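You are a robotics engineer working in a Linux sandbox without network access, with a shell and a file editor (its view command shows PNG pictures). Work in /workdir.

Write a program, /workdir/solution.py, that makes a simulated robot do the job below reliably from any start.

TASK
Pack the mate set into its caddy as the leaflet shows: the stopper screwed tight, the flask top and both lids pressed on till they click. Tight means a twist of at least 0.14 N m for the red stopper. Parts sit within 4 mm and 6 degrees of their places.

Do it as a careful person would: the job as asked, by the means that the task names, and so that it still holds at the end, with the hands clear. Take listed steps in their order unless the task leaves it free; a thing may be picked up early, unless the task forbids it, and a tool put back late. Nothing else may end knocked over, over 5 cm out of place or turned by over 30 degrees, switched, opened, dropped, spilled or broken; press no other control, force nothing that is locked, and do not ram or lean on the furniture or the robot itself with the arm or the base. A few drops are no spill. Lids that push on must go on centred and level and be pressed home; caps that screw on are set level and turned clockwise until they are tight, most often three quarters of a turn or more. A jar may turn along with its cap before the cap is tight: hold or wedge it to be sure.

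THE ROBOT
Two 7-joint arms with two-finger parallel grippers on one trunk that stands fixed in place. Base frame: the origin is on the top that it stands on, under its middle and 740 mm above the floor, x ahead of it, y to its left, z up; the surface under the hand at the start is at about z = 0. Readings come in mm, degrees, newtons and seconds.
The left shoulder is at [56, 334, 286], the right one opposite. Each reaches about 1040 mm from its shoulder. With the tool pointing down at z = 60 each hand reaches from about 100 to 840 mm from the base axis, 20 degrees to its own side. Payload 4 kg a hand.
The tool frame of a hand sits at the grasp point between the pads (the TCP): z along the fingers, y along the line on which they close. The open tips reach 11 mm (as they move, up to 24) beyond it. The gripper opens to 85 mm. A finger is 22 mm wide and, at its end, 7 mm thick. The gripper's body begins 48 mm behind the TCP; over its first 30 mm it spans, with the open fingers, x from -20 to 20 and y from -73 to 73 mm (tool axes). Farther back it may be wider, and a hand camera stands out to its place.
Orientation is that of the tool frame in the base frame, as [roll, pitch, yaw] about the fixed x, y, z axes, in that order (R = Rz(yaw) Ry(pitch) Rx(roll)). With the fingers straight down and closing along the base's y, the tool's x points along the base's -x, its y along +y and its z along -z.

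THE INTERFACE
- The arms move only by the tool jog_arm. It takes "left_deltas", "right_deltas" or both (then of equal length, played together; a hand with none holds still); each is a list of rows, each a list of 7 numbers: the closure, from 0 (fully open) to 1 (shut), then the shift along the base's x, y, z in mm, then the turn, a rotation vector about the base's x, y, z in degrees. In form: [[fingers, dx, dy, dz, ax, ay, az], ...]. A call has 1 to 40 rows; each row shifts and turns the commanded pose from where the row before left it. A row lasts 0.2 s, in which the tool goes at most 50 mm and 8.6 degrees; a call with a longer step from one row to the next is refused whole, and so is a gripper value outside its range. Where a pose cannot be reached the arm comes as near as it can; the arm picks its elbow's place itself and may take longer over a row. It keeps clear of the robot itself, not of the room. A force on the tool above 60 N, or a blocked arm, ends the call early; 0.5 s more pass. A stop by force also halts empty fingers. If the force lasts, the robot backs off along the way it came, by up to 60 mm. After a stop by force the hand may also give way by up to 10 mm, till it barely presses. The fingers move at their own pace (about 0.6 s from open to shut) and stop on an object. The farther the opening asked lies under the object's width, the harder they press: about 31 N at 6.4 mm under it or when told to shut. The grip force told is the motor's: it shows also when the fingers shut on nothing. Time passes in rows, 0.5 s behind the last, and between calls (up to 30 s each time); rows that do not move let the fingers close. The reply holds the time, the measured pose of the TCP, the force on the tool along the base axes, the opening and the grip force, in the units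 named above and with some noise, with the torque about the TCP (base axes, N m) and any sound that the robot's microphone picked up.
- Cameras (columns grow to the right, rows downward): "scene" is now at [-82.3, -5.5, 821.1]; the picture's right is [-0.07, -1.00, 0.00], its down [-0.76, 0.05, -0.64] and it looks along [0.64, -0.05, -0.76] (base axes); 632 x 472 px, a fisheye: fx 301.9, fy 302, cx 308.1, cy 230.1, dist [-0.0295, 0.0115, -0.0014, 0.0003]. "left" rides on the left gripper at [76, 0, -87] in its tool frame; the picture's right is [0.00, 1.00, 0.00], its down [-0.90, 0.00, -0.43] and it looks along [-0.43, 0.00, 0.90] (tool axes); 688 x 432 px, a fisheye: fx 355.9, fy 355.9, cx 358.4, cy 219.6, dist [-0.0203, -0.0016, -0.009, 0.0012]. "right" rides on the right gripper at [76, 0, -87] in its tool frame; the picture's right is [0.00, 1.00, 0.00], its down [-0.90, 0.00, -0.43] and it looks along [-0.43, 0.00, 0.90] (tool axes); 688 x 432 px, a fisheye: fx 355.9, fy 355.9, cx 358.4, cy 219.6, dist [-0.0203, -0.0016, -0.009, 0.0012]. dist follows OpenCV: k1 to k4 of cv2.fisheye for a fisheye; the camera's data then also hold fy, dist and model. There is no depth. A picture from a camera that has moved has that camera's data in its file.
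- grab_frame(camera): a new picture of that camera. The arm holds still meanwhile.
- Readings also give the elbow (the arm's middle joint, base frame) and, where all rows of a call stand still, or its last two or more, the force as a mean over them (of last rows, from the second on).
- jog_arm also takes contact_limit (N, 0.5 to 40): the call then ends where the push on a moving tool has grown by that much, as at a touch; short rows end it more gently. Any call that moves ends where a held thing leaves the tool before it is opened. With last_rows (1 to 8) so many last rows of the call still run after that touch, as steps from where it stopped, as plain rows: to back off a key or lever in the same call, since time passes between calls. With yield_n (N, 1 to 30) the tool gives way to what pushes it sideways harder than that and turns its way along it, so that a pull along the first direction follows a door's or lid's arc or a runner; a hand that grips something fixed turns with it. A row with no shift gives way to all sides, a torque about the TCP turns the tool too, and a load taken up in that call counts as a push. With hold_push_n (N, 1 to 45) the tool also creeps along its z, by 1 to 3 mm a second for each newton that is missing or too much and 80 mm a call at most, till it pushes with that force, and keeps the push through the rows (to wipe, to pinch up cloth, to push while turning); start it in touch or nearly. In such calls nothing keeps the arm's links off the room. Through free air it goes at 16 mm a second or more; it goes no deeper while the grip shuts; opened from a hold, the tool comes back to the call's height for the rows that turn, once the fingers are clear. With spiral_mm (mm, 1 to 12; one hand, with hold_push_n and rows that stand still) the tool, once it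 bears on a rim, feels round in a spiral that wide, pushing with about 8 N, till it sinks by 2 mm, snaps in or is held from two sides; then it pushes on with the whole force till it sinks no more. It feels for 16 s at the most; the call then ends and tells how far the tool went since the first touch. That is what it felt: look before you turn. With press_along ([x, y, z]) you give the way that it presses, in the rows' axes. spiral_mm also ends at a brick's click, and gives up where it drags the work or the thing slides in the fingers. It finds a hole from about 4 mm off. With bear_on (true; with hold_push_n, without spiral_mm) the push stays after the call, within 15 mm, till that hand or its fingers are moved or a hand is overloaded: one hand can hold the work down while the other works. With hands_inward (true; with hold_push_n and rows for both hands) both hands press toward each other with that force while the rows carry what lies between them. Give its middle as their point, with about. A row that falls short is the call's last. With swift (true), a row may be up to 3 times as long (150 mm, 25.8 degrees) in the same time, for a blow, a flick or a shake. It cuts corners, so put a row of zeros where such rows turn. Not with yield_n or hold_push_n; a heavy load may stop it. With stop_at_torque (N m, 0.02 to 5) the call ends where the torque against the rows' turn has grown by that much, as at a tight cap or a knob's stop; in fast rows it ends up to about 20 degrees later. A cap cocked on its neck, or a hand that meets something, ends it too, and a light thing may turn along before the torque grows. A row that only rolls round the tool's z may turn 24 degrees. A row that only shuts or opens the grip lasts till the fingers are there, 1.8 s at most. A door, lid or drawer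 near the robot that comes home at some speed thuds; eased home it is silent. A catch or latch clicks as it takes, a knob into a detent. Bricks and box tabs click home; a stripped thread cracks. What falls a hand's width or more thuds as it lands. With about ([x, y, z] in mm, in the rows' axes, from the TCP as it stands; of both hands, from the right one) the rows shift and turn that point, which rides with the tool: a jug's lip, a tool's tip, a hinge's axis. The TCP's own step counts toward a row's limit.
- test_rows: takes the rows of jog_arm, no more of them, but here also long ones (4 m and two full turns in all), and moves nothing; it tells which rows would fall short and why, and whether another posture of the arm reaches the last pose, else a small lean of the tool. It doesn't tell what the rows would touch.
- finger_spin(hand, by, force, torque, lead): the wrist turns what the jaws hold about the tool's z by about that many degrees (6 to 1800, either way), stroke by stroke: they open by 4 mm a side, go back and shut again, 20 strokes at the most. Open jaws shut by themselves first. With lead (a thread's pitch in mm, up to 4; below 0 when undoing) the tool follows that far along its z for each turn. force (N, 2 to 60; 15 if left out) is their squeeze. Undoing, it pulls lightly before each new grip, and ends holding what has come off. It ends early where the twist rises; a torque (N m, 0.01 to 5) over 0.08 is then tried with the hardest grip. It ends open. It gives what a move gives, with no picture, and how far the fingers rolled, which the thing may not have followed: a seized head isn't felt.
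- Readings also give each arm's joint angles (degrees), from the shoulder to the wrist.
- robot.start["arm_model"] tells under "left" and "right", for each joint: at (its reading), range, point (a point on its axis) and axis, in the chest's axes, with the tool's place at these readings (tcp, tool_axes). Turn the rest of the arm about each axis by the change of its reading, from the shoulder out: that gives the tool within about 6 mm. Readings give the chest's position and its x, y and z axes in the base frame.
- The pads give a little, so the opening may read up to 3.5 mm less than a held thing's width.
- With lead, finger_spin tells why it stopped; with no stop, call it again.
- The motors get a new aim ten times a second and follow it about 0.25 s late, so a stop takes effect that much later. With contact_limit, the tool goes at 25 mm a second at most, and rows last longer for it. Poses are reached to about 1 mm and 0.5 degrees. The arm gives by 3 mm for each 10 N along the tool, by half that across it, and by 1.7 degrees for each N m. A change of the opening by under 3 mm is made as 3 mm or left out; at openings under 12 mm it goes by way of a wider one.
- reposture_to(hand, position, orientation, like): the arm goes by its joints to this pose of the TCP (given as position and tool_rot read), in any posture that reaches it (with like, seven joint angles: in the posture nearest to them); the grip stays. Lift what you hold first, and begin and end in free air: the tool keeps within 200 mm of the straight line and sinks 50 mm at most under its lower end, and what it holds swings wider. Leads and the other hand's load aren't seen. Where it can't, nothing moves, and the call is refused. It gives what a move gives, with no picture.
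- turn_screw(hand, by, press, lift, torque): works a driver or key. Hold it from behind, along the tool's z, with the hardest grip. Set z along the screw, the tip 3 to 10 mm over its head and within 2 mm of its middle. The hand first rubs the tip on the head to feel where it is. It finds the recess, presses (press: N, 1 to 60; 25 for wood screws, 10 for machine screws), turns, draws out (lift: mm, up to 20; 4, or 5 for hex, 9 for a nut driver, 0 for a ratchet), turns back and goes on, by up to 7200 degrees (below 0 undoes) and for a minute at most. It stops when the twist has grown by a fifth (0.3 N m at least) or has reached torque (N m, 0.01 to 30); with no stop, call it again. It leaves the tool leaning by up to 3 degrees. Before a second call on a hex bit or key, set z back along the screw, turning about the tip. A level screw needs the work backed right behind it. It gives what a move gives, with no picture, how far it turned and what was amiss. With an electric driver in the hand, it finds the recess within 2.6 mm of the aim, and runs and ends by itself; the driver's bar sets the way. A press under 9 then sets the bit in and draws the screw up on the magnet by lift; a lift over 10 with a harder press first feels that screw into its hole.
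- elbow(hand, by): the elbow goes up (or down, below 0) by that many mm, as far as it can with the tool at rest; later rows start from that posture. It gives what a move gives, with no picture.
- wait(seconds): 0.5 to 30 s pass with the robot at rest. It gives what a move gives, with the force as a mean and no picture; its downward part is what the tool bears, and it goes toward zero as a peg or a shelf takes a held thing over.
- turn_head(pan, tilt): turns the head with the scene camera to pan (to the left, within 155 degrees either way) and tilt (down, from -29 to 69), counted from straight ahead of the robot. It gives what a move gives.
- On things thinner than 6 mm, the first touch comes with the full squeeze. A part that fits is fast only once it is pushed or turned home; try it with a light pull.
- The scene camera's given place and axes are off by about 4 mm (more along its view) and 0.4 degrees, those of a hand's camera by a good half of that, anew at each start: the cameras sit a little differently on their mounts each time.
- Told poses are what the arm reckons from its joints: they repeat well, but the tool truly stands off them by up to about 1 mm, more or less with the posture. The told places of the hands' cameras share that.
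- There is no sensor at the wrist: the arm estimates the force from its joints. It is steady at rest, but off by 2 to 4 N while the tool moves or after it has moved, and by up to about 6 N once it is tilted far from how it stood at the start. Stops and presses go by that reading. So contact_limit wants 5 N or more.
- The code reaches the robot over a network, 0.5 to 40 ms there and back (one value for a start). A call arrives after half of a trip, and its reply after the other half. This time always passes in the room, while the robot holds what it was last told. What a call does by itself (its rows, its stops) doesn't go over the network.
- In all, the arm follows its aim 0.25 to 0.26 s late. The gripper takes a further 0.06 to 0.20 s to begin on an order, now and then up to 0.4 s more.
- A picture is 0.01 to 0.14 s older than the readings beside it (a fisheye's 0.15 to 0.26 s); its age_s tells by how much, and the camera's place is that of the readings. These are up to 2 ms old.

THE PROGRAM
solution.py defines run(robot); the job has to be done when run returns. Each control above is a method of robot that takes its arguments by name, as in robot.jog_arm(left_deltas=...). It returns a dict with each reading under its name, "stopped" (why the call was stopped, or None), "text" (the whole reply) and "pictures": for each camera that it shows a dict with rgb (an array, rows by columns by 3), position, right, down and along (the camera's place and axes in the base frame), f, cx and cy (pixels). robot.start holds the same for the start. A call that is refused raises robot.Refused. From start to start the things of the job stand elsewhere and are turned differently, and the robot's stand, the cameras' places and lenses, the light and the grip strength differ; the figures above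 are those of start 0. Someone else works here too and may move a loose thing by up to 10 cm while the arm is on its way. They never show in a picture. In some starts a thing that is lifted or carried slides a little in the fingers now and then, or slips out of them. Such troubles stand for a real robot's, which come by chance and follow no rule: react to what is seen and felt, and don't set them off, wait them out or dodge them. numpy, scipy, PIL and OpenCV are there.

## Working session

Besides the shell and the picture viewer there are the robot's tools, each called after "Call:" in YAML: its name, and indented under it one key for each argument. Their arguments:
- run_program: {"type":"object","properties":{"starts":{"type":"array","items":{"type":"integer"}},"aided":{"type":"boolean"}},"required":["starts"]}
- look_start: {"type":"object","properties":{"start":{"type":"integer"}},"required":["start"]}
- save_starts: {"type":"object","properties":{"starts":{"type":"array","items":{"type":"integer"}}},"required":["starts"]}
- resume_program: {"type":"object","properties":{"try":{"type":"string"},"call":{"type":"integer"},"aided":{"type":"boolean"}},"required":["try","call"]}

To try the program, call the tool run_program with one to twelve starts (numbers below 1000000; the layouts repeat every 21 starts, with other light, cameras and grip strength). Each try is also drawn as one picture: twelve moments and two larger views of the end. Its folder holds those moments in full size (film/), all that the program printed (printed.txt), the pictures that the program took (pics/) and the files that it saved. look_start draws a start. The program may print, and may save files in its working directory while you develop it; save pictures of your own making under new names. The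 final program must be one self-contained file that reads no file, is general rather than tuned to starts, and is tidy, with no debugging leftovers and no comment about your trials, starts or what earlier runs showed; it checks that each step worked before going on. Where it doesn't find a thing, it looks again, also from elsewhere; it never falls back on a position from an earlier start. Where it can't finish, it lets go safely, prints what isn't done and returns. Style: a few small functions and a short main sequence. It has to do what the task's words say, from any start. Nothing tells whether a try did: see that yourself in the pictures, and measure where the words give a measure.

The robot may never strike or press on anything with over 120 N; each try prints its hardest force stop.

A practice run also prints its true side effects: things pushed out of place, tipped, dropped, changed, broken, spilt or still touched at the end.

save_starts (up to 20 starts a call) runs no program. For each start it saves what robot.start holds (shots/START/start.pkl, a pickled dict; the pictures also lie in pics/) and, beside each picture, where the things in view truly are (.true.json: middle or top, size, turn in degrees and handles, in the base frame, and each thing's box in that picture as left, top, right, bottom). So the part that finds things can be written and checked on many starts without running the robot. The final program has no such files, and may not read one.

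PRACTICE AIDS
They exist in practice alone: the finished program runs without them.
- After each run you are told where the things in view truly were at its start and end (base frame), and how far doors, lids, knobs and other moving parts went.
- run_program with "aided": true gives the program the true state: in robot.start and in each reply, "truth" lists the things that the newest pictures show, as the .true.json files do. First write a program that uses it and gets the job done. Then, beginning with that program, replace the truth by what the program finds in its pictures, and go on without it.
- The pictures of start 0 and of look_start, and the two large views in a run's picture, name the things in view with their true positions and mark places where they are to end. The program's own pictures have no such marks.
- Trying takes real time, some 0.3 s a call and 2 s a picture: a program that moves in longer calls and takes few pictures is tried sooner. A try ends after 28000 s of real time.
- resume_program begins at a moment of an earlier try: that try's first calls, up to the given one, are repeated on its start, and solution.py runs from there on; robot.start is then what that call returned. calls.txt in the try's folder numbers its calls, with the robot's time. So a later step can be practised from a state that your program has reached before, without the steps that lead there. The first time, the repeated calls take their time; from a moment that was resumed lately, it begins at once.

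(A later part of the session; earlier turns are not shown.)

```bash
cd /workdir && cat src/a_geom.py src/b_arm.py src/d_parts.py
```

```text
from collections import Counter, namedtuple
from contextlib import suppress
from functools import cached_property
from itertools import combinations, product

import cv2
import numpy as np
from scipy.sparse.csgraph import dijkstra
from scipy.spatial import cKDTree
from scipy.spatial.transform import Rotation

UP = np.array([0.0, 0.0, 1.0])


# ---------------------------------------------------------------- geometry (mm, degrees, 4 x 4 poses)

def norm(v):
    return np.linalg.norm(v, axis=-1)


def unit(v):
    return v / np.maximum(norm(v), 1e-9)[..., None]


def angle(a, b):
    return np.degrees(np.arccos(np.clip((unit(a) * unit(b)).sum(-1), -1, 1)))


def pose(position=(0, 0, 0), axes=np.eye(3)):
    position = np.asarray(position, float)
    out = np.zeros(np.broadcast_shapes(position.shape[:-1], axes.shape[:-2]) + (4, 4))
    out[..., :3, :3], out[..., :3, 3], out[..., 3, 3] = axes, position, 1
    return out


def turn(axis, degrees):
    """Poses that turn about the x, y or z axis (0, 1, 2)."""
    a, i, j = np.radians(degrees), (axis + 1) % 3, (axis + 2) % 3
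    out = np.zeros(np.shape(a) + (4, 4)) + np.eye(4)
    out[..., i, i] = out[..., j, j] = np.cos(a)
    out[..., j, i], out[..., i, j] = np.sin(a), -np.sin(a)
    return out


def upright(position, axis=UP):
    """The pose at a position whose z lies along an axis, by the shortest turn."""
    axis = unit(np.asarray(axis, float))
    heading = np.degrees(np.arctan2(axis[..., 1], axis[..., 0]))
    return pose(position) @ turn(2, heading) @ turn(1, angle(axis, UP)) @ turn(2, -heading)


def apply(poses, points):
    return np.asarray(points, float) @ np.swapaxes(poses[..., :3, :3], -1, -2) + poses[..., None, :3, 3]


def shifted(poses, by):
    return pose(by) @ poses


def step_between(a, b):
    """The shift and the rotation vector that lead from one pose to another."""
    return np.r_[b[:3, 3] - a[:3, 3], Rotation.from_matrix(b[:3, :3] @ a[:3, :3].T).as_rotvec(degrees=True)]


def grid(*ranges):
    return [a.ravel() for a in np.meshgrid(*ranges, indexing="ij")]


class Solid:
    """A box (three half sizes) or a cylinder (radius, half height) around a pose."""

    def __init__(self, place, half, margin=0.0):
        self.place, self.half, self.margin = place, np.array(half, float), margin

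    def distance(self, points):
        local = np.abs((points - self.place[:3, 3]) @ self.place[:3, :3])
        sides = [local[..., 0], local[..., 1]] if len(self.half) == 3 else [np.hypot(local[..., 0], local[..., 1])]
        gaps = [side - half for side, half in zip(sides + [local[..., 2]], self.half)]
        outside = np.sqrt(sum(np.maximum(gap, 0) ** 2 for gap in gaps))
        return outside + np.minimum(np.maximum.reduce(gaps), 0) - self.margin


def rod(a, b, radius, margin=0.0):
    a, b = np.asarray(a, float), np.asarray(b, float)
    return Solid(upright((a + b) / 2, b - a), (radius, norm(b - a) / 2), margin)


def clearance(centres, radii, solids, table=0.0):
    """The least gap between each set of balls and the solids or the table; exact up to 60 mm."""
    flat = centres.reshape(-1, 3)
    gaps, squares, widest = flat[:, 2] - table, (flat * flat).sum(1), np.max(radii)
    for solid in solids:
        middle = solid.place[:3, 3]
        near = squares - flat @ (2 * middle) < (norm(solid.half) + solid.margin + widest + 60) ** 2 - middle @ middle
        gaps[near] = np.minimum(gaps[near], solid.distance(flat[near]))
    return (gaps.reshape(centres.shape[:-1]) - radii).min(-1)


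def shortfall(have, want):
    return np.maximum(0, want - have)


# ---------------------------------------------------------------- the arm's shape and reach

OPEN = 85.0
CAMERA = pose((76, 0, -87), np.array([[0, 1, 0], [-0.9026, 0, -0.4305], [-0.4305, 0, 0.9026]]).T)
TWISTS = np.array([0.0, -25, 25, -50, 50, -80, 80])


def tip_reach(width):
    """How far the finger tips stand beyond the TCP at an opening."""
    return np.sqrt(57.15 ** 2 - (width / 2 - 5) ** 2) - 32.1


def hand_balls(width):
    """Balls (x, y, z, radius in the tool frame) that fill the gripper and its camera."""
    y, z = width / 2, tip_reach(width)
    knuckle = np.array([55 + 8 * min(1, width / 40), -63 - width * 0.28])
    half = [(x, y + 3.5, z - back, 3.5) for x in (-8, 0, 8) for back in (3, 10, 18, 26, 34)]
    half += [(x, y + 8, z - back, 5) for x in (-3, 3) for back in (11, 20, 30)]
    half += [(x, y + out, z - back, 8) for x in (-7, 7) for out, back in ((8, 44), (23, 50))]
    half += [(x, *(knuckle * t + (1 - t) * np.array([y + 24, z - 50])), 9) for x in (-6, 6) for t in (0.35, 0.7, 1)]
    half += [(x, 8 + y / 2, -60, 11) for x in (-9, 9)] + [(0, 24, -82, 21), (0, 45, -82, 14)]
    half += [(-44, 9, -94, 15), (-44, 9, -112, 15), (80, 8, -100, 19), (62, 30, -152, 20)]
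    middle = [(x, 0, -60, 12) for x in (-8, 8)] + [(0, 0, -118, 38), (0, 0, -145, 42), (50, 0, -113, 12), (62, 0, -152, 20)]
    return np.array(half + [(x, -y, z, r) for x, y, z, r in half] + middle)


def wrap(degrees):
    return (degrees + 180) % 360 - 180


class Linkage:
    """An arm whose joints, when all read zero, turn about z, y, z, y, z, y and z."""

    def __init__(self, start, side):
        model, chest = start["arm_model"][side], pose(start["chest position"], np.array(start["chest axes"]).T)
        self.low, self.high = np.array(model["range"]).T
        points, axes, back = [], [], chest
        for point, axis, reading in zip(model["point"], unit(np.array(model["axis"])), model["at"]):
            points.append(apply(back, [point])[0])
            axes.append(back[:3, :3] @ axis)
            undo = Rotation.from_rotvec(-reading * axis, degrees=True).as_matrix()
            back = back @ pose(point, undo) @ pose(-np.array(point))
        tool = back @ pose(model["tcp"], np.array(model["tool_axes"]).T)
        self.signs = np.sign(np.sum(axes, 1))
        self.shoulder = np.r_[points[0][:2], points[1][2]]
        self.links = np.diff([self.shoulder, points[2], points[3], points[5]], axis=0)
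        self.tool = pose(tool[:3, 3] - points[5], np.round(tool[:3, :3]))

    def frames(self, joints):
        """The elbow's and the wrist's place and the tool's pose."""
        a = np.moveaxis(joints * self.signs, -1, 0)
        upper = pose(self.shoulder) @ turn(2, a[0]) @ turn(1, a[1]) @ pose(self.links[0]) @ turn(2, a[2])
        elbow = upper @ pose(self.links[1])
        wrist = elbow @ turn(1, a[3]) @ pose(self.links[2])
        return elbow[..., :3, 3], wrist[..., :3, 3], wrist @ turn(2, a[4]) @ turn(1, a[5]) @ turn(2, a[6]) @ self.tool

    def solve(self, tools, twist):
        """Joint angles for tool poses, given joint 3 and with joint 6 above zero; NaN where there are none."""
        hand = tools @ np.linalg.inv(self.tool)
        goal, (first, second, third) = hand[..., :3, 3] - self.shoulder, self.links
        roll = turn(2, twist * self.signs[2])
        upper = first @ roll[..., :3, :3] + second
        with np.errstate(invalid="ignore"):
            span = (norm(goal) ** 2 - norm(upper) ** 2 - third @ third) / 2 - upper[..., 1] * third[1]
            a4 = np.degrees(np.arctan2(upper[..., 0], upper[..., 2])
                            + np.arccos(span / third[2] / norm(upper[..., ::2])))
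            arm = pose(first) @ roll @ pose(second) @ turn(1, a4) @ pose(third)
            tip = arm[..., :3, 3]
            a2 = np.degrees(np.arctan2(-tip[..., 0], tip[..., 2]) + np.arccos(goal[..., 2] / norm(tip[..., ::2])))
        arm = turn(1, a2) @ arm
        a1 = np.degrees(np.arctan2(goal[..., 1], goal[..., 0]) - np.arctan2(arm[..., 1, 3], arm[..., 0, 3]))
        rest = np.swapaxes((turn(2, a1) @ arm)[..., :3, :3], -1, -2) @ hand[..., :3, :3]
        a5 = np.degrees(np.arctan2(rest[..., 1, 2], rest[..., 0, 2]))
        a6 = np.degrees(np.arccos(np.clip(rest[..., 2, 2], -1, 1)))
        a7 = np.degrees(np.arctan2(rest[..., 2, 1], -rest[..., 2, 0]))
        return wrap(np.stack(np.broadcast_arrays(a1, a2, twist * self.signs[2], a4, a5, a6, a7), -1) * self.signs)

    def slack(self, joints):
        """Degrees left to the nearest joint limit; below zero where a posture can't be had."""
        return np.nan_to_num(np.minimum(joints - self.low, self.high - joints).min(-1), nan=-1.0)

    def limb_balls(self, joints):
        elbow, wrist, tool = self.frames(joints)
        flange = tool[..., :3, 3] - 185 * tool[..., :3, 2]
        spans = [(self.shoulder, elbow, 8), (elbow, wrist, 7), (wrist, flange, 4)]
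        centres = [a + (b - a) * step / n for a, b, n in spans for step in range(1, n + 1)]
        radii = np.array([54] * 6 + [62, 68, 58] + [48] * 4 + [50, 56, 52, 46, 44, 44], float)
        return np.stack(centres, -2), radii, tool


# ---------------------------------------------------------------- the things

PAINTS = {  # hue and saturation, each from and to
    "red": (-20, 11, 0.42, 1), "brown": (13, 27, 0.42, 0.85), "orange": (23, 34, 0.57, 1), "gold": (32, 47, 0.68, 1),
    "green": (64, 135, 0.39, 1), "blue": (170, 235, 0.17, 1), "table": (62, 130, 0.12, 0.3),
    "white": (-60, 55, 0, 0.22), "steel": (-60, 55, 0, 0.33)}
TABLE_COLOUR = np.array([0.935, 1, 0.79])
BOARD = 8.0


def layer(paint):
    """The number of a paint's layer in a view's maps."""
    return 8 + list(PAINTS).index(paint)


def circle(radius, spacing=2.5):
    """Points on a circle round the z axis, and their tangents."""
    a = np.linspace(0, 2 * np.pi, max(8, int(2 * np.pi * radius / spacing)), endpoint=False)
    return radius * np.c_[np.cos(a), np.sin(a), 0 * a], np.c_[-np.sin(a), np.cos(a), 0 * a]


def polyline(corners, spacing):
    """Points along a line through corners, and their tangents."""
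    corners = np.array(corners, float)
    sides = [np.linspace(a, b, int(norm(b - a) / spacing))[1:-1] for a, b in zip(corners, corners[1:])]
    return np.vstack(sides), unit(np.vstack([np.gradient(side, axis=0) for side in sides]))


def joined(pieces):
    return tuple(np.concatenate(column) for column in zip(*pieces))


def evenly(count, *columns):
    """So many rows of the columns, spread evenly."""
    return [column[np.linspace(0, len(column) - 1, count).round().astype(int)] for column in columns]


class Thing:
    """Something on the table. Its key is a point within its main paint; a plain one shows no other paint."""

    place, lost, missed, packed, plain, guesses = None, False, (), False, False, 5000

    @property
    def middle(self):
        return apply(self.place, [UP * self.height / 2])[0]

    def stances(self):
        """The ways in which it may rest, by the height of its key."""
        return [turn(2, np.arange(0, 360, 10))]

    def patterns(self, eyes):
        """For each eye: a turn that faces it, edge points, their tangents, painted spots, their paints,
        and spots beside it."""
        paints = np.full(len(self.spots), layer(self.paint))
        return np.eye(4), *(column[None] for column in (*evenly(150, *self.outline(None)), self.spots, paints, self.beside))

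    def likelihood(self, places, under):
        """How likely it is to rest in each of these places (0 to 1), with things up to so high under it."""
        return 1.0

    def hull(self):
        return apply(self.place, self.outline(None)[0])


class Caddy(Thing):
    HALF = np.array([148.0, 55.0, 23.0])
    POCKETS = {"flask": (-108, 8, 29.9), "green tin": (-36, 12, 26.9), "white tin": (30, 16, 22.8),
               "gourd": (102, 6, 34.2), "straw": (-2, -38, 6.8), "brush": (58, -38, 5.3)}
    name, paint, height, radius, key, plain = "caddy", "brown", 46.0, 55.0, UP * 46, True
    spots = np.stack(grid(np.linspace(-140, 140, 9), (-47, 0, 47), [46.0]), -1)
    beside = np.stack(grid((-175, 175), (-40, 0, 40), [23.0]), -1)

    def solids(self):
        return [Solid(self.place @ pose(UP * self.HALF[2]), self.HALF)]

    def hull(self):
        return np.r_[super().hull(), super().hull() * (1, 1, 0)]

    def outline(self, eye):
        pieces = [polyline(self.HALF * [(-1, -1, 0), (1, -1, 0), (1, 1, 0), (-1, 1, 0), (-1, -1, 0)], 4)]
        pieces += [(circle(r)[0] + (x, y, 0), circle(r)[1]) for x, y, r in self.POCKETS.values()]
        points, tangents = joined(pieces)
        return points + UP * self.height, tangents


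class Cloth(Thing):
    """A heap of cloth, known by the cells of the floor plan that it covers low down and high up."""

    name, paint, plain = "cloth", "blue", True

    def __init__(self, low=(), high=()):
        self.low, self.boxes, self.place = low, [], pose() if len(low) > 100 else None
        for cells, top, fringe in ((low, 45, 8), (high, 115, 28)):
            if len(cells) > 100:
                middle, size, heading = cv2.minAreaRect(np.float32(cells[:, :2]))
                self.boxes.append(Solid(pose((*middle, 0)) @ turn(2, heading), (*(np.array(size) / 2 - fringe), top)))

    def solids(self):
        return self.boxes

    def hull(self):
        return np.r_[self.low, self.low + UP * 40]


class Leaflet(Thing):
    """A board that leans back over its foot plate."""

    FACE = pose((0, -20, 132)) @ turn(0, 60)
    name, paint, height, radius, key, guesses = "leaflet", "white", 265.0, 100.0, np.array([0, 15.0, 195]), 16000
    spots = np.r_[apply(FACE, np.stack(grid(np.linspace(-200, 200, 7), (-40, 20, 80, 140), [0.0]), -1)),
                  np.stack(grid(np.linspace(-195, 195, 5), [80], [2.0]), -1)]
    beside = np.stack(grid((-170, -60, 60, 170), [-125], [0.0]), -1)

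    def solids(self):
        return [Solid(self.place @ self.FACE, (210, 153, 3), 3), Solid(self.place, (210, 96, 4), 3),
                Solid(self.place @ pose((0, 30, 50)), (135, 60, 50)), Solid(self.place @ pose((0, 40, 110)), (135, 35, 60))]

    def outline(self, eye):
        foot, top, back = ([(x, y, z) for x in (-210, 210)] for y, z in ((-96, 2), (56, 264), (96, 2)))
        return polyline([foot[0], foot[1], top[1], top[0], foot[0], back[0], back[1], foot[1]], 6)


class Part(Thing):
    """A round part, all told as (radius, height) from its foot: its profile, the circles that show on it and
    circles on which its paints lie, the main paint first. Its bands are the heights between which it may be held."""

    def __init__(self, name, key, bands, profile, rings, coats):
        self.name, self.key, self.bands, self.profile = name, UP * key, bands, np.array(profile, float)
        self.radius, self.height = self.profile.max(0)
        self.rings, self.coats, self.paint, self.thin = rings, coats, next(iter(coats)), bool(self.radius < 10)
        eyes = apply(pose(UP * self.height / 2) @ turn(1, np.arange(5, 180, 10)), [UP * 400])[:, 0]
        self.templates = [np.array(column) for column in zip(*(
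            evenly(48, *self.outline(eye)) + evenly(12, *self.painted(eye)) + evenly(10, self.around(eye)) for eye in eyes))]

    def radius_at(self, z):
        return np.interp(z, self.profile[:, 1], self.profile[:, 0], left=0, right=0)

    def solids(self, place=None):
        place = self.place if place is None else place
        radii, heights = self.profile.T
        wide = radii > 0.86 * self.radius
        spans = [(self.radius, heights[wide].min(), heights[wide].max()), (radii[~wide].max(initial=0), 0, self.height)]
        return [Solid(place @ pose(UP * (low + high) / 2), (r, (high - low) / 2)) for r, low, high in spans if r]

    def balls(self, place):
        heights = np.linspace(2, self.height - 2, 2 + int(self.height / 16))
        rims = [circle(max(r - 2, 0.1), 12)[0] + UP * z for z, r in zip(heights, self.radius_at(heights))]
        return np.c_[apply(place, np.vstack(rims)), np.full(sum(map(len, rims)), 2.0)]

    def gap(self, points):
        """How far points in its own frame lie outside it."""
        corners = np.r_[[(0, 0)], self.profile, [(0, self.height)]]
        skin = np.vstack([np.linspace(a, b, 2 + int(norm(b - a))) for a, b in zip(corners, corners[1:])])
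        flat = np.stack([norm(points[..., :2]), points[..., 2]], -1)
        return cKDTree(skin).query(flat)[0] * np.sign(flat[..., 0] - self.radius_at(flat[..., 1]) + 1e-6)

    def shows(self, points, eye):
        rays = points[:, None] + unit(eye - points)[:, None] * (1.5 * 1.3 ** np.arange(18))[:, None]
        return (norm(rays[..., :2]) >= self.radius_at(rays[..., 2]) - 0.3).all(1)

    def outline(self, eye):
        """The edge points that an eye sees, with their tangents; all in the part's own frame."""
        pieces = [(circle(r)[0] + UP * z, circle(r)[1]) for r, z in self.rings]
        radii, heights = self.profile.T
        slopes = np.diff(radii) / np.diff(heights)
        grazed = np.arccos(np.clip((radii[:-1] + slopes * (eye[2] - heights[:-1])) / max(norm(eye[:2]), 1e-6), -1, 1))
        for k, a in enumerate(grazed):
            corner = np.array([*self.profile[k], a])
            spans = [(corner, np.array([*self.profile[k + 1], a]))] if 0 < a < np.pi and abs(slopes[k]) < 2 else []
            if k and tuple(self.profile[k]) not in self.rings and abs(slopes[k - 1:k + 1]).max() < 2:
                spans.append((corner, np.array([*self.profile[k], grazed[k - 1]])))
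            for start, end in spans:
                count = int(round(norm((end - start) * (1, 1, radii[k])) / 2.2))
                r, z, off = (start + (end - start) * (np.arange(count)[:, None] + [[[0.5]], [[0.51]]]) / max(count, 1)).T
                for a in np.arctan2(eye[1], eye[0]) + np.array([off, -off]):
                    points = np.stack([r * np.cos(a), r * np.sin(a), z], -1)
                    pieces.append((points[:, 0], unit(points[:, 1] - points[:, 0])))
        points, tangents = joined(pieces)
        return points[self.shows(points, eye)], tangents[self.shows(points, eye)]

    def painted(self, eye):
        """The painted spots that face an eye, and their paints."""
        rings = [(circle(r, 6)[0] + UP * z, paint) for paint, coat in self.coats.items() for r, z in coat]
        spots, paints = joined((ring, np.full(len(ring), layer(paint))) for ring, paint in rings)
        wall = norm(spots[:, :2]) > self.radius_at(spots[:, 2]) - 0.5
        rank = self.shows(spots, eye) * 1 + (~wall | (angle(spots * (1, 1, 0), eye) < 62))
        return spots[rank == rank.max()], paints[rank == rank.max()]

    def around(self, eye):
        """Spots that an eye sees just beside the main paint."""
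        ring = circle(self.radius + 7, 3)[0] + self.key
        sights = ring[:, None] + unit(eye - ring)[:, None] * np.arange(-150, 150, 2)[:, None]
        return ring[np.min([solid.distance(sights) for solid in self.solids(np.eye(4))], (0, 2)) > 4]

    def patterns(self, eyes):
        bins = np.minimum(angle(eyes - UP * self.height / 2, UP) // 10, 17).astype(int)
        return turn(2, np.degrees(np.arctan2(eyes[:, 1], eyes[:, 0]))), *(column[bins] for column in self.templates)

    def hull(self):
        return self.balls(self.place)[:, :3]

    def lowest(self, places):
        slants = np.stack([-norm(places[..., :2, 2]), places[..., 2, 2]], -1)
        return places[..., 2, 3] + (slants @ self.profile.T).min(-1)

    def likelihood(self, places, under):
        afloat = np.maximum(np.abs(self.lowest(places) - under / 2) - under / 2 - 1, 0)
        tilt = angle(places[..., :3, 2], UP)
        odds = np.interp(tilt, (4, 12), (1, 0.8)) if self.thin else np.interp(tilt, (22, 35, 60, 105, 120), (1, .9, 1, 1, .85))
        return odds / (1 + (afloat / 6) ** 2)

    def stances(self):
        headings = turn(2, np.arange(0, 360, 20 if self.height < 120 else 12))
        ways = [turn(1, [0]), headings @ turn(1, 144 if "lid" in self.name else 90)]
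        ways += [turn(1, [180])] if self.name in ("stopper", "flask top") else []
        return [shifted(way, UP * (BOARD / 2 - self.lowest(way[0]))) for way in ways]


def make_parts():
    lids = [Part(f"{paint} lid", 12, [(14, 26.5), (0, 13.75)],
                 [(r, 0), (r, 13.75), (8, 13.85), (8, 26), (6.7, 28)], [(r, 0), (r, 13.75), (6.7, 28)],
                 {paint: [(r - 7, 13.9), (r, 7)], "brown": [(2, 28)]}) for paint, r in (("green", 27), ("white", 23))]
    return lids + [
        Part("flask", 75, [(40, 140)],
             [(27, 0), (29, 2), (29, 140), (25, 140.1), (25, 146.75), (19, 149), (19, 165)],
             [(27, 0), (29, 140), (25, 146.75), (19, 165), (14.75, 165)],
             {"blue": [(29, z) for z in (12, 70, 128)], "white": [(19, 157)]}),
        Part("stopper", 21, [(13.6, 29)],
             [(12, 0), (14, 2), (14, 13.5), (17.7, 13.6), (17.7, 29)], [(12, 0), (17.7, 13.6), (17.7, 29)],
             {"red": [(17.7, 21), (11, 29)], "white": [(7, 0)]}),
        Part("flask top", 53, [(12, 49.5)],
             [(29, 0), (29, 49.75), (26, 53)], [(29, 0), (29, 49.75), (26, 53)],
             {"steel": [(29, 45), (19, 53), (8, 53)]}),
        Part("green tin", 45, [(30, 89.5)],
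             [(25.25, 0), (26, 2.75), (26, 89.5), (23.5, 89.6), (23.5, 100)],
             [(25.25, 0), (26, 89.5), (23.5, 100)], {"green": [(26, z) for z in (12, 45, 78)]}),
        Part("white tin", 37, [(25, 74)],
             [(21, 0), (22, 2.5), (22, 74), (19.5, 74.1), (19.5, 85)], [(21, 0), (22, 74), (19, 85)],
             {"white": [(22, 12), (22, 38), (22, 64), (10, 85)]}),
        Part("gourd", 30, [(64, 78), (21, 35)],
             [(20, 0), (28.5, 8), (32, 17), (33.3, 28), (31.8, 40), (30, 52), (27, 64.25), (26.5, 78)],
             [(20, 0), (27, 64.25), (26.5, 78), (21.75, 78)], {"brown": [(32, 17), (31.8, 40), (30, 52)]}),
        Part("straw", 123, [(114, 133)],
             [(6, 0), (6, 32.5), (3.5, 35.5), (3.5, 112), (5.7, 114), (5.7, 133), (3.5, 135), (3.5, 168)],
             [(6, 0), (5.7, 114), (5.7, 133), (3.5, 168)], {"gold": [(0.1, z) for z in (117, 121, 125, 147, 154, 161)]}),
        Part("brush", 130, [(114, 147)],
             [(4.5, 0), (4.5, 49.5), (1.5, 49.6), (1.5, 108), (5.75, 114), (5.75, 147.5), (4.5, 150)],
             [(4.5, 49.5), (4.5, 150)], {"orange": [(5.75, z) for z in (118, 130, 143)]}),
    ]
```

```bash
cd /workdir && cat src/e_vision.py src/f_search.py
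```

```text
# ---------------------------------------------------------------- measuring by edges

def unblocked(local, balls):
    """Whether the sight from a camera to points passes some balls; all in the camera's frame."""
    balls = balls[balls[:, 2] > 0.3 * norm(balls[:, :3])]
    along = np.minimum(unit(local) @ balls[:, :3].T, norm(local)[..., None])
    return (norm(balls[:, :3]) ** 2 - along ** 2 > (balls[:, 3] + 2.5) ** 2).all(-1)


def softened(rgb):
    return cv2.GaussianBlur(cv2.cvtColor(rgb / np.float32(255), cv2.COLOR_RGB2Lab), (0, 0), 0.7)


class Balance:
    """Learns a camera's colour cast from the commonest colour on the table."""

    CASTS = np.stack(np.meshgrid(*[np.linspace(-0.3, 0.3, 61)] * 2, indexing="ij"), -1)
    ODDS = np.exp(-(CASTS @ (1, -1) / 0.24) ** 2 - (CASTS @ (1, 1) / 0.12) ** 2)

    def __init__(self):
        self.counts = self.ODDS.copy()

    def gains(self, view, spots):
        """Takes in what a view shows at spots on the table, and gives the gains for red, green and blue."""
        spots = spots[view.sees(spots + UP * 3)]
        colours = view.sample(view.rgb, view.project(spots)) if len(spots) else np.zeros((0, 3))
        colours = colours[(colours.min(1) > 40) & (colours.max(1) < 250)] / TABLE_COLOUR
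        self.counts += np.histogram2d(*np.log(colours[:, ::2] / colours[:, 1:2]).T, 61, [(-0.305, 0.305)] * 2)[0]
        red, blue = self.CASTS.reshape(-1, 2)[np.argmax(cv2.GaussianBlur(self.counts, (0, 0), 1.5) * self.ODDS)]
        return np.exp(np.float32([-red, 0, -blue]))


class View:
    """A fisheye picture, the poses of its camera and its hand, and the balls (x, y, z, radius) that block its sight."""

    def __init__(self, picture, place, balls, tool=None):
        self.place, self.tool, self.rgb, self.gains = place, tool, picture["rgb"], np.ones(3, np.float32)
        balls = np.c_[self.local(balls[:, :3]), balls[:, 3]]
        self.blockers = balls[balls[:, 2] > 0.3 * norm(balls[:, :3])]
        self.focal, self.centre = np.array([picture["f"], picture["fy"]]), np.array([picture["cx"], picture["cy"]])
        self.bend = np.r_[picture["dist"][::-1], 1]
        self.grain = max(0.35, np.percentile(norm(np.diff(softened(self.rgb)[::3, 100:-100], axis=1)), 35))

    @cached_property
    def lab(self):
        return softened(self.rgb)

    def local(self, points):
        return (points - self.place[:3, 3]) @ self.place[:3, :3]

    def pixels(self, local):
        off = np.maximum(np.hypot(local[..., 0], local[..., 1]), 1e-6)
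        theta = np.arctan2(off, local[..., 2])
        return self.centre + self.focal * local[..., :2] * (theta * np.polyval(self.bend, theta ** 2) / off)[..., None]

    def project(self, points):
        return self.pixels(self.local(points))

    def sees(self, points, solids=()):
        local = self.local(points)
        pixels, size = self.pixels(local), np.array(self.rgb.shape[1::-1])
        seen = (pixels > 4).all(-1) & (pixels < size - 5).all(-1) & (local[..., 2] > 0.56 * norm(local))
        rays = points[..., None, :] + unit(self.place[:3, 3] - points)[..., None, :] * np.arange(2.0, 300, 9)[:, None]
        return seen & unblocked(local, self.blockers) & (clearance(rays, 0, solids, table=-100) > 1.5)

    @cached_property
    def maps(self):
        """Layers from 0 to 255: edges in eight directions, then each paint."""
        dx, dy = (cv2.Sobel(softened(self.rgb), -1, *way) / 4 for way in ((1, 0), (0, 1)))
        strong = np.maximum(np.sqrt((dx * dx + dy * dy).sum(-1)) / self.grain - 2, 0)
        normal = np.arctan2(2 * (dx * dy).sum(-1), (dx * dx - dy * dy).sum(-1))
        layers = []
        for a in np.arange(8, dtype=np.float32) * np.pi / 4:
            edge = cv2.dilate(strong / (strong + 10) * np.maximum(np.cos(normal - a), 0) ** 2, np.ones((3, 3)))
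            layers.append(1.6 * cv2.GaussianBlur(edge, (0, 0), 1.2) - cv2.blur(edge, (21, 21)))
        colours = np.minimum(self.rgb * self.gains / self.gains.min() / 255, 1)
        hue, rich, _ = cv2.split(cv2.cvtColor(cv2.GaussianBlur(colours, (0, 0), 0.8), cv2.COLOR_RGB2HSV))
        for low, high, pale, deep in PAINTS.values():
            off_hue = np.radians(np.maximum(np.abs(wrap(hue - (low + high) / 2)) - (high - low) / 2, 0)) * rich
            layers.append(np.exp(-(off_hue ** 2 + (rich - np.clip(rich, pale, deep)) ** 2) / 0.045 ** 2))
            layers[-1][(pale == 0) & (self.rgb.max(-1) > 249) & (rich > 0.1)] *= 0.4
        return np.array([np.uint8(255 * np.clip(layer, 0, 1)) for layer in layers])

    def mask(self, things):
        """Leaves the robot and these things out of a search."""
        self.free = np.zeros(self.rgb.shape[:2], np.uint8)
        cv2.circle(self.free, self.centre.astype(int).tolist(), int(self.focal[0] * 0.96), 1, -1)
        for *centre, radius in self.blockers:
            size = self.focal[0] * np.arcsin(min(1, (radius + 2.5) / norm(centre)))
            cv2.circle(self.free, self.pixels(np.array(centre)).astype(int).tolist(), int(size), 0, -1)
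        for thing in things:
            local, cover = self.local(thing.hull()), np.zeros_like(self.free)
            if (local[:, 2] > 0).sum() > 2:
                cv2.fillConvexPoly(cover, cv2.convexHull(self.pixels(local[local[:, 2] > 0]).astype(np.int32)), 1)
            painted = not thing.plain or cv2.dilate(self.maps[layer(thing.paint)], np.ones((5, 5))) > 100
            self.free[(cover > 0) & painted] = 0
        self.free[[0, -1]] = self.free[:, [0, -1]] = 0

    def look_up(self, layers, pixels):
        """What the maps hold at pixels (0 to 1), and whether the sight is free there."""
        columns, rows = np.moveaxis(np.clip(pixels + 0.5, 0, np.array(self.free.shape[::-1]) - 1).astype(int), -1, 0)
        free = self.free[rows, columns]
        return self.maps[layers, rows, columns] * free / 255, free

    def sample(self, image, pixels):
        flat = pixels.reshape(len(pixels), -1, 2).astype(np.float32)
        found = cv2.remap(image, flat, None, cv2.INTER_LINEAR, borderMode=cv2.BORDER_REPLICATE)
        return found.reshape(pixels.shape[:-1] + image.shape[2:])

    def edges_across(self, pixels, normals, reach):
        """The offsets along each normal at which there is an edge, and how sure each is (0 to 1)."""
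        steps = np.arange(-reach - 1, reach + 1.1, 0.5)
        lines = pixels[:, None, None] + normals[:, None, None] * steps[:, None, None]
        lines = lines + (normals[:, ::-1] * (1, -1))[:, None, None] * np.array([-1.3, 0, 1.3])[:, None]
        colours = self.sample(self.lab, lines).mean(2)
        slope = norm(colours[:, 2:] - colours[:, :-2]) / self.grain
        before, at, after = slope[:, :-2], slope[:, 1:-1], slope[:, 2:]
        peak = (at >= before) & (at > after)
        offsets = steps[2:-2] + 0.25 * np.where(peak, (before - after) / np.minimum(before - 2 * at + after, -1e-6), 0)
        strong = np.maximum(at - 1.2, 0)
        return offsets, peak * strong / (strong + 2.5)


def nudge(amounts):
    """The pose for a small shift (mm) and turn (degrees)."""
    return pose(amounts[..., :3]) @ turn(0, amounts[..., 3]) @ turn(1, amounts[..., 4]) @ turn(2, amounts[..., 5])


def fit(thing, place, views, give, solids=(), frame=None, mount_give=0.0):
    """Moves a thing's outline onto the edges in the views.

    give: how far it may shift and turn along the axes of frame (else the base's, at its middle);
    mount_give: the same for the camera. Gives the pose, the share of the outline that is met in the worst view,
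    and the camera's correction.
    """
    frame = pose(apply(place, [UP * thing.height / 2])[0]) if frame is None else frame
    scale, inner = np.r_[give, np.zeros(6) + mount_give], np.linalg.inv(frame) @ place
    state, probes = np.zeros(12), np.r_[np.zeros((1, 12)), np.eye(12) * 0.01]
    widest = max(1.3 * max(give[:3]) * view.focal[0] / norm(view.local(frame[:3, 3])) for view in views)
    for blur in np.geomspace(np.clip(widest, 6, 20), 0.65, 14):
        amounts = (state + probes) * scale
        places, mounts = frame @ nudge(amounts[:, :6]) @ inner, nudge(amounts[:, 6:])
        rows, misses, weights, shares = [np.eye(12)], [-state], [np.ones(12)], []
        for view in views:
            to_camera = np.linalg.inv(view.place @ mounts) @ places
            points, tangents = thing.outline(np.linalg.inv(to_camera[0])[:3, 3])
            seen = view.sees(apply(places[0], points), solids)
            if seen.sum() < 20:
                continue
            pixels = view.pixels(apply(to_camera, points[seen]))
            along = view.pixels(apply(to_camera[0], (points + tangents)[seen])) - pixels[0]
            normals, length = unit(along[:, ::-1] * (1, -1)), np.minimum(norm(along), 1.0)
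            offsets, sure = view.edges_across(pixels[0], normals, int(2.5 * blur + 1))
            pull = sure * np.exp(-0.5 * (offsets / blur) ** 2)
            pick = np.arange(len(pull)), pull.argmax(1)
            rows.append(((pixels[1:] - pixels[0]) * normals).sum(-1).T / 0.01)
            misses.append(offsets[pick])
            weights.append(pull[pick] * length / (2 * blur) ** 2)
            shares.append(np.average(np.minimum(2 * pull[pick], 1), weights=length))
        rows, misses, weights = np.vstack(rows), np.concatenate(misses), np.concatenate(weights)
        state += np.linalg.solve(rows.T * weights @ rows, rows.T @ (weights * misses))
    return frame @ nudge(state[:6] * scale[:6]) @ inner, min(shares, default=0.0), nudge(state[6:] * scale[6:])


# ---------------------------------------------------------------- searching

PITCH, TABLE = 6.0, (670, 400, 1)
FLOOR_PLAN = np.stack(np.meshgrid(np.arange(-240, 1200, PITCH), np.arange(-1100, 1100, PITCH), [0.0]), -1)[:, :, 0]


def paint_plan(paint, region, heights, views):
    """For each cell in a region of the floor plan, the share of the views that show a paint so high over it."""
    points, plan = (FLOOR_PLAN + np.multiply.outer(heights, UP))[region], np.zeros(region.shape)
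    total, count = 0.0, 0.4
    for view in views:
        share, free = view.look_up(layer(paint), view.project(points))
        weight = free * np.minimum(1, 500 / norm(view.local(points))) ** 2
        total, count = total + share * weight, count + weight
    plan[region] = total / count
    return plan


def cells_at(points):
    """The columns and rows of the floor plan under points."""
    cells = np.round((points - FLOOR_PLAN[0, 0])[..., :2] / PITCH).astype(np.int32)
    return np.clip(cells, 0, np.array(FLOOR_PLAN.shape[1::-1]) - 1)


def relief(things):
    """For each cell of the floor plan, the top of what a part could rest on there."""
    tops = np.full(FLOOR_PLAN.shape[:2], BOARD)
    hulls = [thing.hull() for thing in things if thing.plain or thing.packed]
    for hull in sorted(hulls, key=lambda hull: hull[:, 2].max()):
        cv2.fillConvexPoly(tops, cv2.convexHull(cells_at(hull)), hull[:, 2].max())
    return tops


def find_cloth(region, views):
    """The cloth is the one blue patch that is wider than the flask."""
    for view in views:
        view.mask([])
    plans = [paint_plan("blue", region, height, views) for height in (10, 65)]
    low, high = (np.uint8(plan > 0.55 * cv2.blur(plans[0], (13, 13)).max()) for plan in plans)
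    core = cv2.morphologyEx(cv2.medianBlur(low, 3), cv2.MORPH_OPEN, cv2.getStructuringElement(cv2.MORPH_ELLIPSE, (13, 13)))
    near = cv2.dilate(core, np.ones((11, 11)))
    return Cloth(FLOOR_PLAN[(low & near) > 0], FLOOR_PLAN[(high & near) > 0])


def find_table(view):
    """The table's top as a box: the one of its size that covers most of its paint."""
    view.mask([])
    plan = paint_plan("table", np.ones(FLOOR_PLAN.shape[:2], bool), 0, [view])[::2, ::2] > 0.15
    offsets = np.stack(np.meshgrid(*[np.arange(-66, 67) * 2 * PITCH] * 2, [0]), -1)[:, :, 0]
    fits = []
    for heading in range(0, 180, 2):
        shape = Solid(turn(2, heading), TABLE).distance(offsets) < 0
        cover = cv2.filter2D(plan * 1.0, -1, shape / shape.sum(), borderType=cv2.BORDER_CONSTANT)
        fits.append((cover.max(), heading, FLOOR_PLAN[::2, ::2].reshape(-1, 3)[cover.argmax()]))
    _, heading, middle = max(fits)
    return Solid(pose(middle) @ turn(2, heading), TABLE)


def evidence(thing, places, views):
    """How well edges and paints bear out a thing at each of the places (0 to 1)."""
    total, count = np.zeros((2, len(places))), np.full(len(places), 0.5)
    keys = apply(places, [thing.key])[:, 0]
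    for view in views:
        seen = view.look_up(0, view.project(keys))[1] | (not isinstance(thing, Part)) > 0
        if not seen.any():
            continue
        to_camera = np.linalg.inv(view.place) @ places[seen]
        facing, points, tangents, spots, paints, beside = thing.patterns(np.linalg.inv(to_camera)[:, :3, 3])
        pixels, ahead, spots, beside = (view.pixels(apply(to_camera @ facing, some))
                                        for some in (points, points + tangents, spots, beside))
        normals = np.arctan2(ahead[..., 0] - pixels[..., 0], pixels[..., 1] - ahead[..., 1])
        looks = [view.look_up(np.round(normals * 8 / np.pi).astype(int) % 8, pixels), view.look_up(paints, spots),
                 view.look_up(layer(thing.paint), beside)]
        inside, outside = (found.sum(1) / (free.sum(1) + 0.5) for found, free in looks[1:])
        met, free = (some.reshape(len(some), 6, -1).sum(2) for some in looks[0])
        edges = (np.sqrt(met * free).sum(1) / (free.sum(1) + 0.5)) ** 2
        weight = (looks[0][1].mean(1) * np.minimum(1, 500 / norm(view.local(keys[seen])))) ** 2
        total[:, seen] += weight * np.array([edges, inside - 0.7 * outside])
        count[seen] += weight
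    edges, paint = total / count
    return np.sqrt((edges + 0.05) * np.maximum(paint + 0.3, 0.01) / 1.365)


def distinct(thing, places, scores, count, apart):
    """The best of the places, leaving out those that are like a better one."""
    ends = apply(places, [thing.key, (0, 0, 0), UP * thing.height, (100 * (not isinstance(thing, Part)), 0, 0)])
    left, kept = scores + 1e-6, []
    while len(kept) < count and left.max() > 0:
        kept.append(left.argmax())
        left[norm(ends - ends[kept[-1]]).max(1) < apart] = 0
    return places[kept], scores[kept]


def score(thing, places, views, tops):
    """The evidence for places, weighed by how likely it is that the thing rests there."""
    columns, rows = cells_at(apply(places, [UP * thing.height / 2])[:, 0]).T
    found = np.concatenate([evidence(thing, some, views) for some in np.array_split(places, 1 + len(places) // 1500)])
    return found * thing.likelihood(places, cv2.dilate(tops, np.ones((9, 9)))[rows, columns])


def search(thing, views, region, known):
    """The likeliest places of a thing over a region of the floor plan, with their scores, the best first."""
    dice, guesses, tops = np.random.default_rng(0), [], relief(known if isinstance(thing, Part) else [])
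    for view in views:
        view.mask(known)
    for stances in thing.stances():
        keys, stride = apply(stances, [thing.key])[:, 0], 1 + int(thing.radius / 40)
        plan = paint_plan(thing.paint, region, keys[0, 2] + tops - BOARD, views)
        plan = cv2.GaussianBlur(plan, (0, 0), thing.radius / PITCH / 2.5)[::stride, ::stride].ravel()
        cells = (FLOOR_PLAN + np.multiply.outer(tops - BOARD, UP))[::stride, ::stride].reshape(-1, 3)
        best = np.argsort(-plan)[:min(thing.guesses // len(stances), 1500, 1 + (plan > 0.35 * plan.max()).sum())]
        guesses.append(shifted(stances, cells[best, None] - keys * (1, 1, 0)).reshape(-1, 4, 4))
    places = np.concatenate(guesses)
    places, scores = distinct(thing, places, score(thing, places, views, tops), 24, max(10, thing.radius / 2))
    stir = np.array([3, 3, 2.5, *[min(6, 400 / thing.height)] * 3] if isinstance(thing, Part) else [8, 8, 0, 0, 0, 3])
    for size in (1.5, 1.5, 1, 1, 0.7, 0.7, 0.5, 0.3):
        pivots = pose(apply(places, [thing.key]))
        tries = pivots @ nudge(dice.normal(0, size, (len(places), 14, 6)) * stir) @ np.linalg.inv(pivots) @ places[:, None]
        tries[:, 0] = places
        scores = score(thing, tries.reshape(-1, 4, 4), views, tops).reshape(len(places), -1)
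        places, scores = tries[np.arange(len(places)), scores.argmax(1)], scores.max(1)
    return distinct(thing, places, scores, 4, max(25, thing.radius))
```

```bash
cd /workdir && cat src/g_motion.py
```

```text
# ---------------------------------------------------------------- moving an arm

POLE = [rod((0, 0, 0), (0, 0, 130), 50), rod((-15, 0, 100), (-40, 0, 760), 40), rod((-70, 0, 740), (-70, 0, 880), 80),
        Solid(pose((-300, 0, 450)), (280, 10, 450))]
REST = np.array([-60.0, -5, 0, 100, 0, 75])
LIMB_MARGIN, TRAVEL_MARGIN, LEAST_BEND = 12.0, 20.0, 14.0


class Setback(Exception):
    """A step didn't work, and may be tried afresh."""


def approach(heading, lean, roll, back):
    """Tool poses that point at the origin from so far back, leaning from upright towards a heading."""
    return turn(2, heading) @ turn(1, lean + 180) @ turn(2, roll) @ pose(-np.multiply.outer(back, UP))


def leg(a, b):
    """Postures close together from one to another."""
    return np.linspace(a, b, 3 + int(np.abs(b - a).sum() / 3))


class Arm(Linkage):
    def __init__(self, cell, side):
        super().__init__(cell.robot.start, side)
        self.cell, self.side, self.mount, self.balance = cell, side, CAMERA, Balance()
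        self.closure, self.load, self.grip, self.gripped, self.chances = 0.0, None, None, 0.0, 0

    def read(self, what):
        return np.array(self.cell.reply[f"{self.side}_{what}"], float)

    @property
    def joints(self):
        return self.read("joint angles")

    @property
    def at(self):
        return pose(self.read("position"), Rotation.from_euler("xyz", self.read("tool_rot"), degrees=True).as_matrix())

    @property
    def other(self):
        return next(arm for arm in self.cell.arms if arm is not self)

    def solids(self, joints=None):
        elbow, wrist, tool = self.frames(self.joints if joints is None else joints)
        return [rod(self.shoulder * (1, 1, 0), self.shoulder, 5, 55), rod(self.shoulder, elbow, 5, 70),
                rod(elbow, wrist, 5, 60), rod(wrist, apply(tool, [(0, 0, -150)])[0], 5, 45),
                Solid(tool @ pose((0, 0, -45)), (18, 68, 58), 5), Solid(tool @ pose((60, 0, -125)), (32, 44, 40), 8)]

    def balls(self):
        centres, radii, _ = self.limb_balls(self.joints)
        hand, column = hand_balls(self.read("width")), np.linspace(self.shoulder * (1, 1, 0), self.shoulder, 6)
        return np.c_[np.r_[centres, column, apply(self.at, hand[:, :3])], np.r_[radii, [48] * 6, hand[:, 3]]]

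    def limb_room(self, joints, solids):
        centres, radii, _ = self.limb_balls(joints)
        room = np.minimum(clearance(centres[..., 1:, :], radii[1:], solids),
                          clearance(centres[..., 12:, :], radii[12:], self.solids()[:1]))
        return np.minimum(room - LIMB_MARGIN, (centres[..., 0] + 260).min(-1))

    def hand_room(self, tools, balls, solids, table=0.0):
        return clearance(apply(tools, balls[:, :3]), balls[:, 3], solids + self.solids()[:1], table)

    def obstacles(self, *without):
        return self.cell.solids(*without) + POLE + self.other.solids()

    def room(self, joints):
        """The free air round the arm in each posture, and round its load even if that slides."""
        balls, solids, tools = hand_balls(self.read("width")), self.obstacles(), self.frames(joints)[2]
        room = np.minimum(self.limb_room(joints, solids) + LIMB_MARGIN / 2, self.hand_room(tools, balls, solids, BOARD))
        for slid in (0, 30) if self.load else ():
            room = np.minimum(room, self.hand_room(shifted(tools, -UP * slid), self.load.balls(self.grip), solids, BOARD))
        return room

    def postures(self, paths, solids):
        """For each path of tool poses, the handiest posture at each of its poses, and a cost (inf: none)."""
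        joints = self.solve(paths[:, None], TWISTS[:, None])
        slack, bent = self.slack(joints).min(-1), joints[..., 5].min(-1)
        smooth = np.abs(np.diff(joints, axis=-2, prepend=joints[..., :1, :])).max((-1, -2)) < 45
        usable = (slack > 6) & smooth & (bent > LEAST_BEND)
        room = np.full(slack.shape, -1.0)
        room[usable] = self.limb_room(joints[usable], solids).min(-1)
        effort = np.abs(joints[..., 0, :] - self.joints) @ (1, 1, 1, 1, 0.7, 0.7, 0.7)
        cost = (effort / 250 + np.abs(TWISTS) / 100 + shortfall(slack, 25) / 12 + shortfall(room, 35) / 15
                + shortfall(bent, 30) / 10 + shortfall(100, joints[..., 0, 0]) / 25)
        cost = np.where(room > 0, cost, np.inf)
        best = np.arange(len(paths)), cost.argmin(1)
        return joints[best], cost[best]

    def flaws(self, joints, ends):
        """A cost for each posture on a way between two ends: for passing close to things, and for tilting the load."""
        joints = np.r_[ends, joints]
        tools, room = self.frames(joints)[2], self.room(joints)
        wanted = np.minimum(TRAVEL_MARGIN, (room[:2] - 1.5 + 0.15 * norm(tools[:, None, :3, 3] - tools[:2, :3, 3])).min(1))
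        tilts = angle((tools @ self.grip)[:, :3, 2], UP) if self.load else 0 * room
        oddness = np.c_[-joints[:, 1], -joints[:, 5], tools[:, 2, 3] / 10]
        usual = (oddness <= np.maximum((35, -LEAST_BEND, 60), oddness[:2].max(0) + 3)).all(1)
        cost = shortfall(room, wanted) + shortfall(tilts[:2].max() + 30, tilts) / 10
        return np.where(usual & (room >= np.minimum(wanted - 3, 8)), cost, np.inf)[2:]

    def overhead(self, ends):
        """Postures that hold the tool at various heights over the line between two ends."""
        plain = np.linspace(*ends, 5)
        tools = self.frames(plain)[2]
        chord = pose(np.linspace(tools[0, :3, 3], tools[-1, :3, 3], 5), tools[:, :3, :3])
        lifts = np.multiply.outer([0, 25, 50, 80, 120, 170, 230, 300], UP)
        found = self.solve(shifted(np.r_[tools, chord[1:-1]][:, None], lifts), np.r_[plain, plain[1:-1]][:, 2:3])
        return found[self.slack(found) > 3]

    def explore(self, ends):
        """The postures of some way between two ends, found by growing a tree of free moves from each."""
        def grow(tree, target):
            branch = min(tree, key=lambda branch: norm(branch[-1] - target))
            line = leg(branch[-1], target)
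            free = np.isfinite(np.r_[self.flaws(line, ends), np.inf]).argmin()
            if free == len(line) or free > 5:
                tree.append(branch + [line[-1 if free == len(line) else free - 3]])
            return free == len(line)

        dice, trees = np.random.default_rng(0), [[[end]] for end in ends]
        for _ in range(400):
            joints = trees[0][int(len(trees[0]) * dice.random() ** 0.5)][-1]
            stirs = dice.normal(0, 1, (20, 7)) * (70, 70, 70, 12, 12, 25, 15) * dice.uniform(0.3, 1.3)
            targets = self.solve(self.frames(joints)[2] @ nudge(stirs), joints[2] * 0.8 + stirs[:, 6])
            targets = targets[self.slack(targets) > 3]
            targets = targets[np.isfinite(self.flaws(targets, ends))]
            if len(targets):
                grow(trees[0], targets[np.argmax(cKDTree([branch[-1] for branch in trees[0]]).query(targets)[0].clip(0, 60))])
            if grow(trees[1], trees[0][-1][-1]):
                return np.array(trees[0][-1] + trees[1][-1][:-1])
            trees.reverse()
        return ends

    def shortest(self, ends, stops):
        """The shortest way between two ends, by some of the stops, that runs well clear; None if none is found."""
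        stops, checked = np.r_[ends, stops], set()
        spans, flaws = stops[:, None] - stops, self.flaws(stops, ends)
        efforts = 1.5 + np.abs(spans).max(-1) / 18 + (norm(spans) / 90) ** 2
        costs = efforts + np.maximum.outer(flaws, flaws)
        for _ in range(200):
            totals, onward = dijkstra(np.where(np.isfinite(costs), costs, 0), indices=1, return_predecessors=True)
            if not np.isfinite(totals[0]):
                break
            way = [0]
            while way[-1] != 1:
                way.append(onward[way[-1]])
            fresh = set(zip(way, way[1:])) - checked
            if not fresh:
                return stops[way]
            checked |= fresh
            for a, b in fresh:
                costs[a, b] = costs[b, a] = efforts[a, b] + self.flaws(leg(stops[a], stops[b]), ends).max()
        return None

    def route(self, goal):
        ends = np.array([self.joints, goal])
        way = self.shortest(ends, self.overhead(ends))
        return self.shortest(ends, self.explore(ends)) if way is None else way

    def hop(self, joints, tool):
        """Goes to a nearby posture by the joints or, where the robot won't, by rows along the same curve."""
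        try:
            self.do("reposture_to", hand=self.side, position=tool[:3, 3].tolist(), like=joints.tolist(),
                    orientation=Rotation.from_matrix(tool[:3, :3]).as_euler("xyz", degrees=True).tolist())
        except self.cell.robot.Refused:
            curve = np.r_[[self.at], self.frames(np.linspace(self.joints, joints, 36)[1:-1])[2], [tool]]
            self.jog([step_between(a, b) for a, b in zip(curve, curve[1:])] + [np.zeros(6)])
        if self.cell.reply["stopped"] or norm((self.at - tool)[:3, 3]) > 15 or np.abs(self.joints - joints).max() > 45:
            raise Setback(f"the {self.side} arm didn't get where it was sent")

    def travel(self, goal, tool=None):
        """Goes to a posture; False if there is no way."""
        way = self.route(goal)
        if way is None:
            return False
        stops = np.vstack([np.linspace(a, b, 2 + int(np.abs(b - a).max() / (50 if self.load else 70)))[1:]
                           for a, b in zip(way, way[1:])])
        for stop in stops[:-1]:
            self.hop(stop, self.frames(stop)[2])
        self.hop(goal, self.frames(goal)[2] if tool is None else tool)
        return True

    def go(self, paths, costs, keep_off=()):
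        """Goes to the start of the best of these paths, and tells which it is."""
        usable = np.flatnonzero(np.isfinite(costs))
        joints, effort = self.postures(paths[usable], self.obstacles() + list(keep_off))
        total = costs[usable] + effort
        total[np.isfinite(total)] += np.where(self.room(joints[np.isfinite(total), 0]) < 3, np.inf, 0)
        for _ in range(min(3, len(total))):
            best = total.argmin()
            if np.isfinite(total[best]) and self.travel(joints[best, 0], paths[usable[best], 0]):
                return usable[best]
            total += 4 * np.exp(-np.nan_to_num(norm(joints[:, 0] - joints[best, 0])) / 80)
            total[best] = np.inf
        raise Setback(f"the {self.side} arm finds no way")

    def park(self):
        if np.abs(self.joints[:6] - REST).max() > 12:
            self.travel(np.r_[REST, np.clip(self.joints[6], -150, 150)])

    def do(self, control, **arguments):
        reply = self.cell.reply = getattr(self.cell.robot, control)(**arguments)
        self.cell.snapped |= "snap" in str(reply.get("heard"))
        if self.load and self.read("width") < self.gripped / 2:
            part, self.load = self.load, None
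            part.place, part.lost = self.at @ self.grip, True
            raise Setback(f"the {part.name} slipped out of the fingers")
        return reply

    def jog(self, rows, **options):
        rows = [[self.closure, *map(float, row)] for row in rows]
        return self.do("jog_arm", **{f"{self.side}_deltas": rows}, **options)

    def slide(self, goal, step=20.0, **options):
        """Moves the tool straight to a pose."""
        whole = step_between(self.at, goal)
        count = int(min(38, 1 + max(norm(whole[:3]) / step, norm(whole[3:]) / 5)))
        return self.jog([whole / count] * count + [np.zeros(6)], **options)

    def feel(self, shift, force=8):
        """Moves the tool slowly until it touches; True if it did."""
        count = 1 + int(norm(shift) / 4)
        return bool(self.jog([np.r_[shift / count, 0, 0, 0]] * count, contact_limit=force)["stopped"])

    def fingers(self, width):
        self.closure = float(np.clip(1 - width / OPEN, 0, 1))
        return self.jog([np.zeros(6)] * 3)

    def look(self):
        self.do("wait", seconds=0.5)
        picture, self.cell.last = self.cell.robot.grab_frame(camera=self.side)["pictures"][self.side], self
        axes = Rotation.from_matrix(np.c_[picture["right"], picture["down"], picture["along"]]).as_matrix()
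        tool = pose(self.read("position"), axes @ CAMERA[:3, :3].T)
        view = View(picture, tool @ self.mount, self.cell.robot_balls(), tool)
        view.gains = self.balance.gains(view, FLOOR_PLAN[self.cell.region()][::9])
        return view

    def look_at(self, target, distance, prefer, *without):
        """Looks at a point from a free spot about so far off; prefer gives a cost for camera poses."""
        heading, lean, roll, extra = grid(range(0, 360, 45), (3, 20, 35, 50), range(0, 360, 60), (0, 50, 120))
        tools = pose(target) @ approach(heading, lean, roll, distance + extra)
        cameras = tools @ self.mount
        sights = target + unit(cameras[:, None, :3, 3] - target) * np.arange(25, distance + 80, 12)[:, None]
        room = self.hand_room(tools, hand_balls(self.read("width")), self.obstacles(), BOARD)
        costs = extra / 70 + lean / 40 + shortfall(clearance(sights, 0, self.obstacles(*without)), 15) / 5 + prefer(cameras)
        self.go(tools[:, None], np.where(room > TRAVEL_MARGIN, costs, np.inf))
        return self.look()
```

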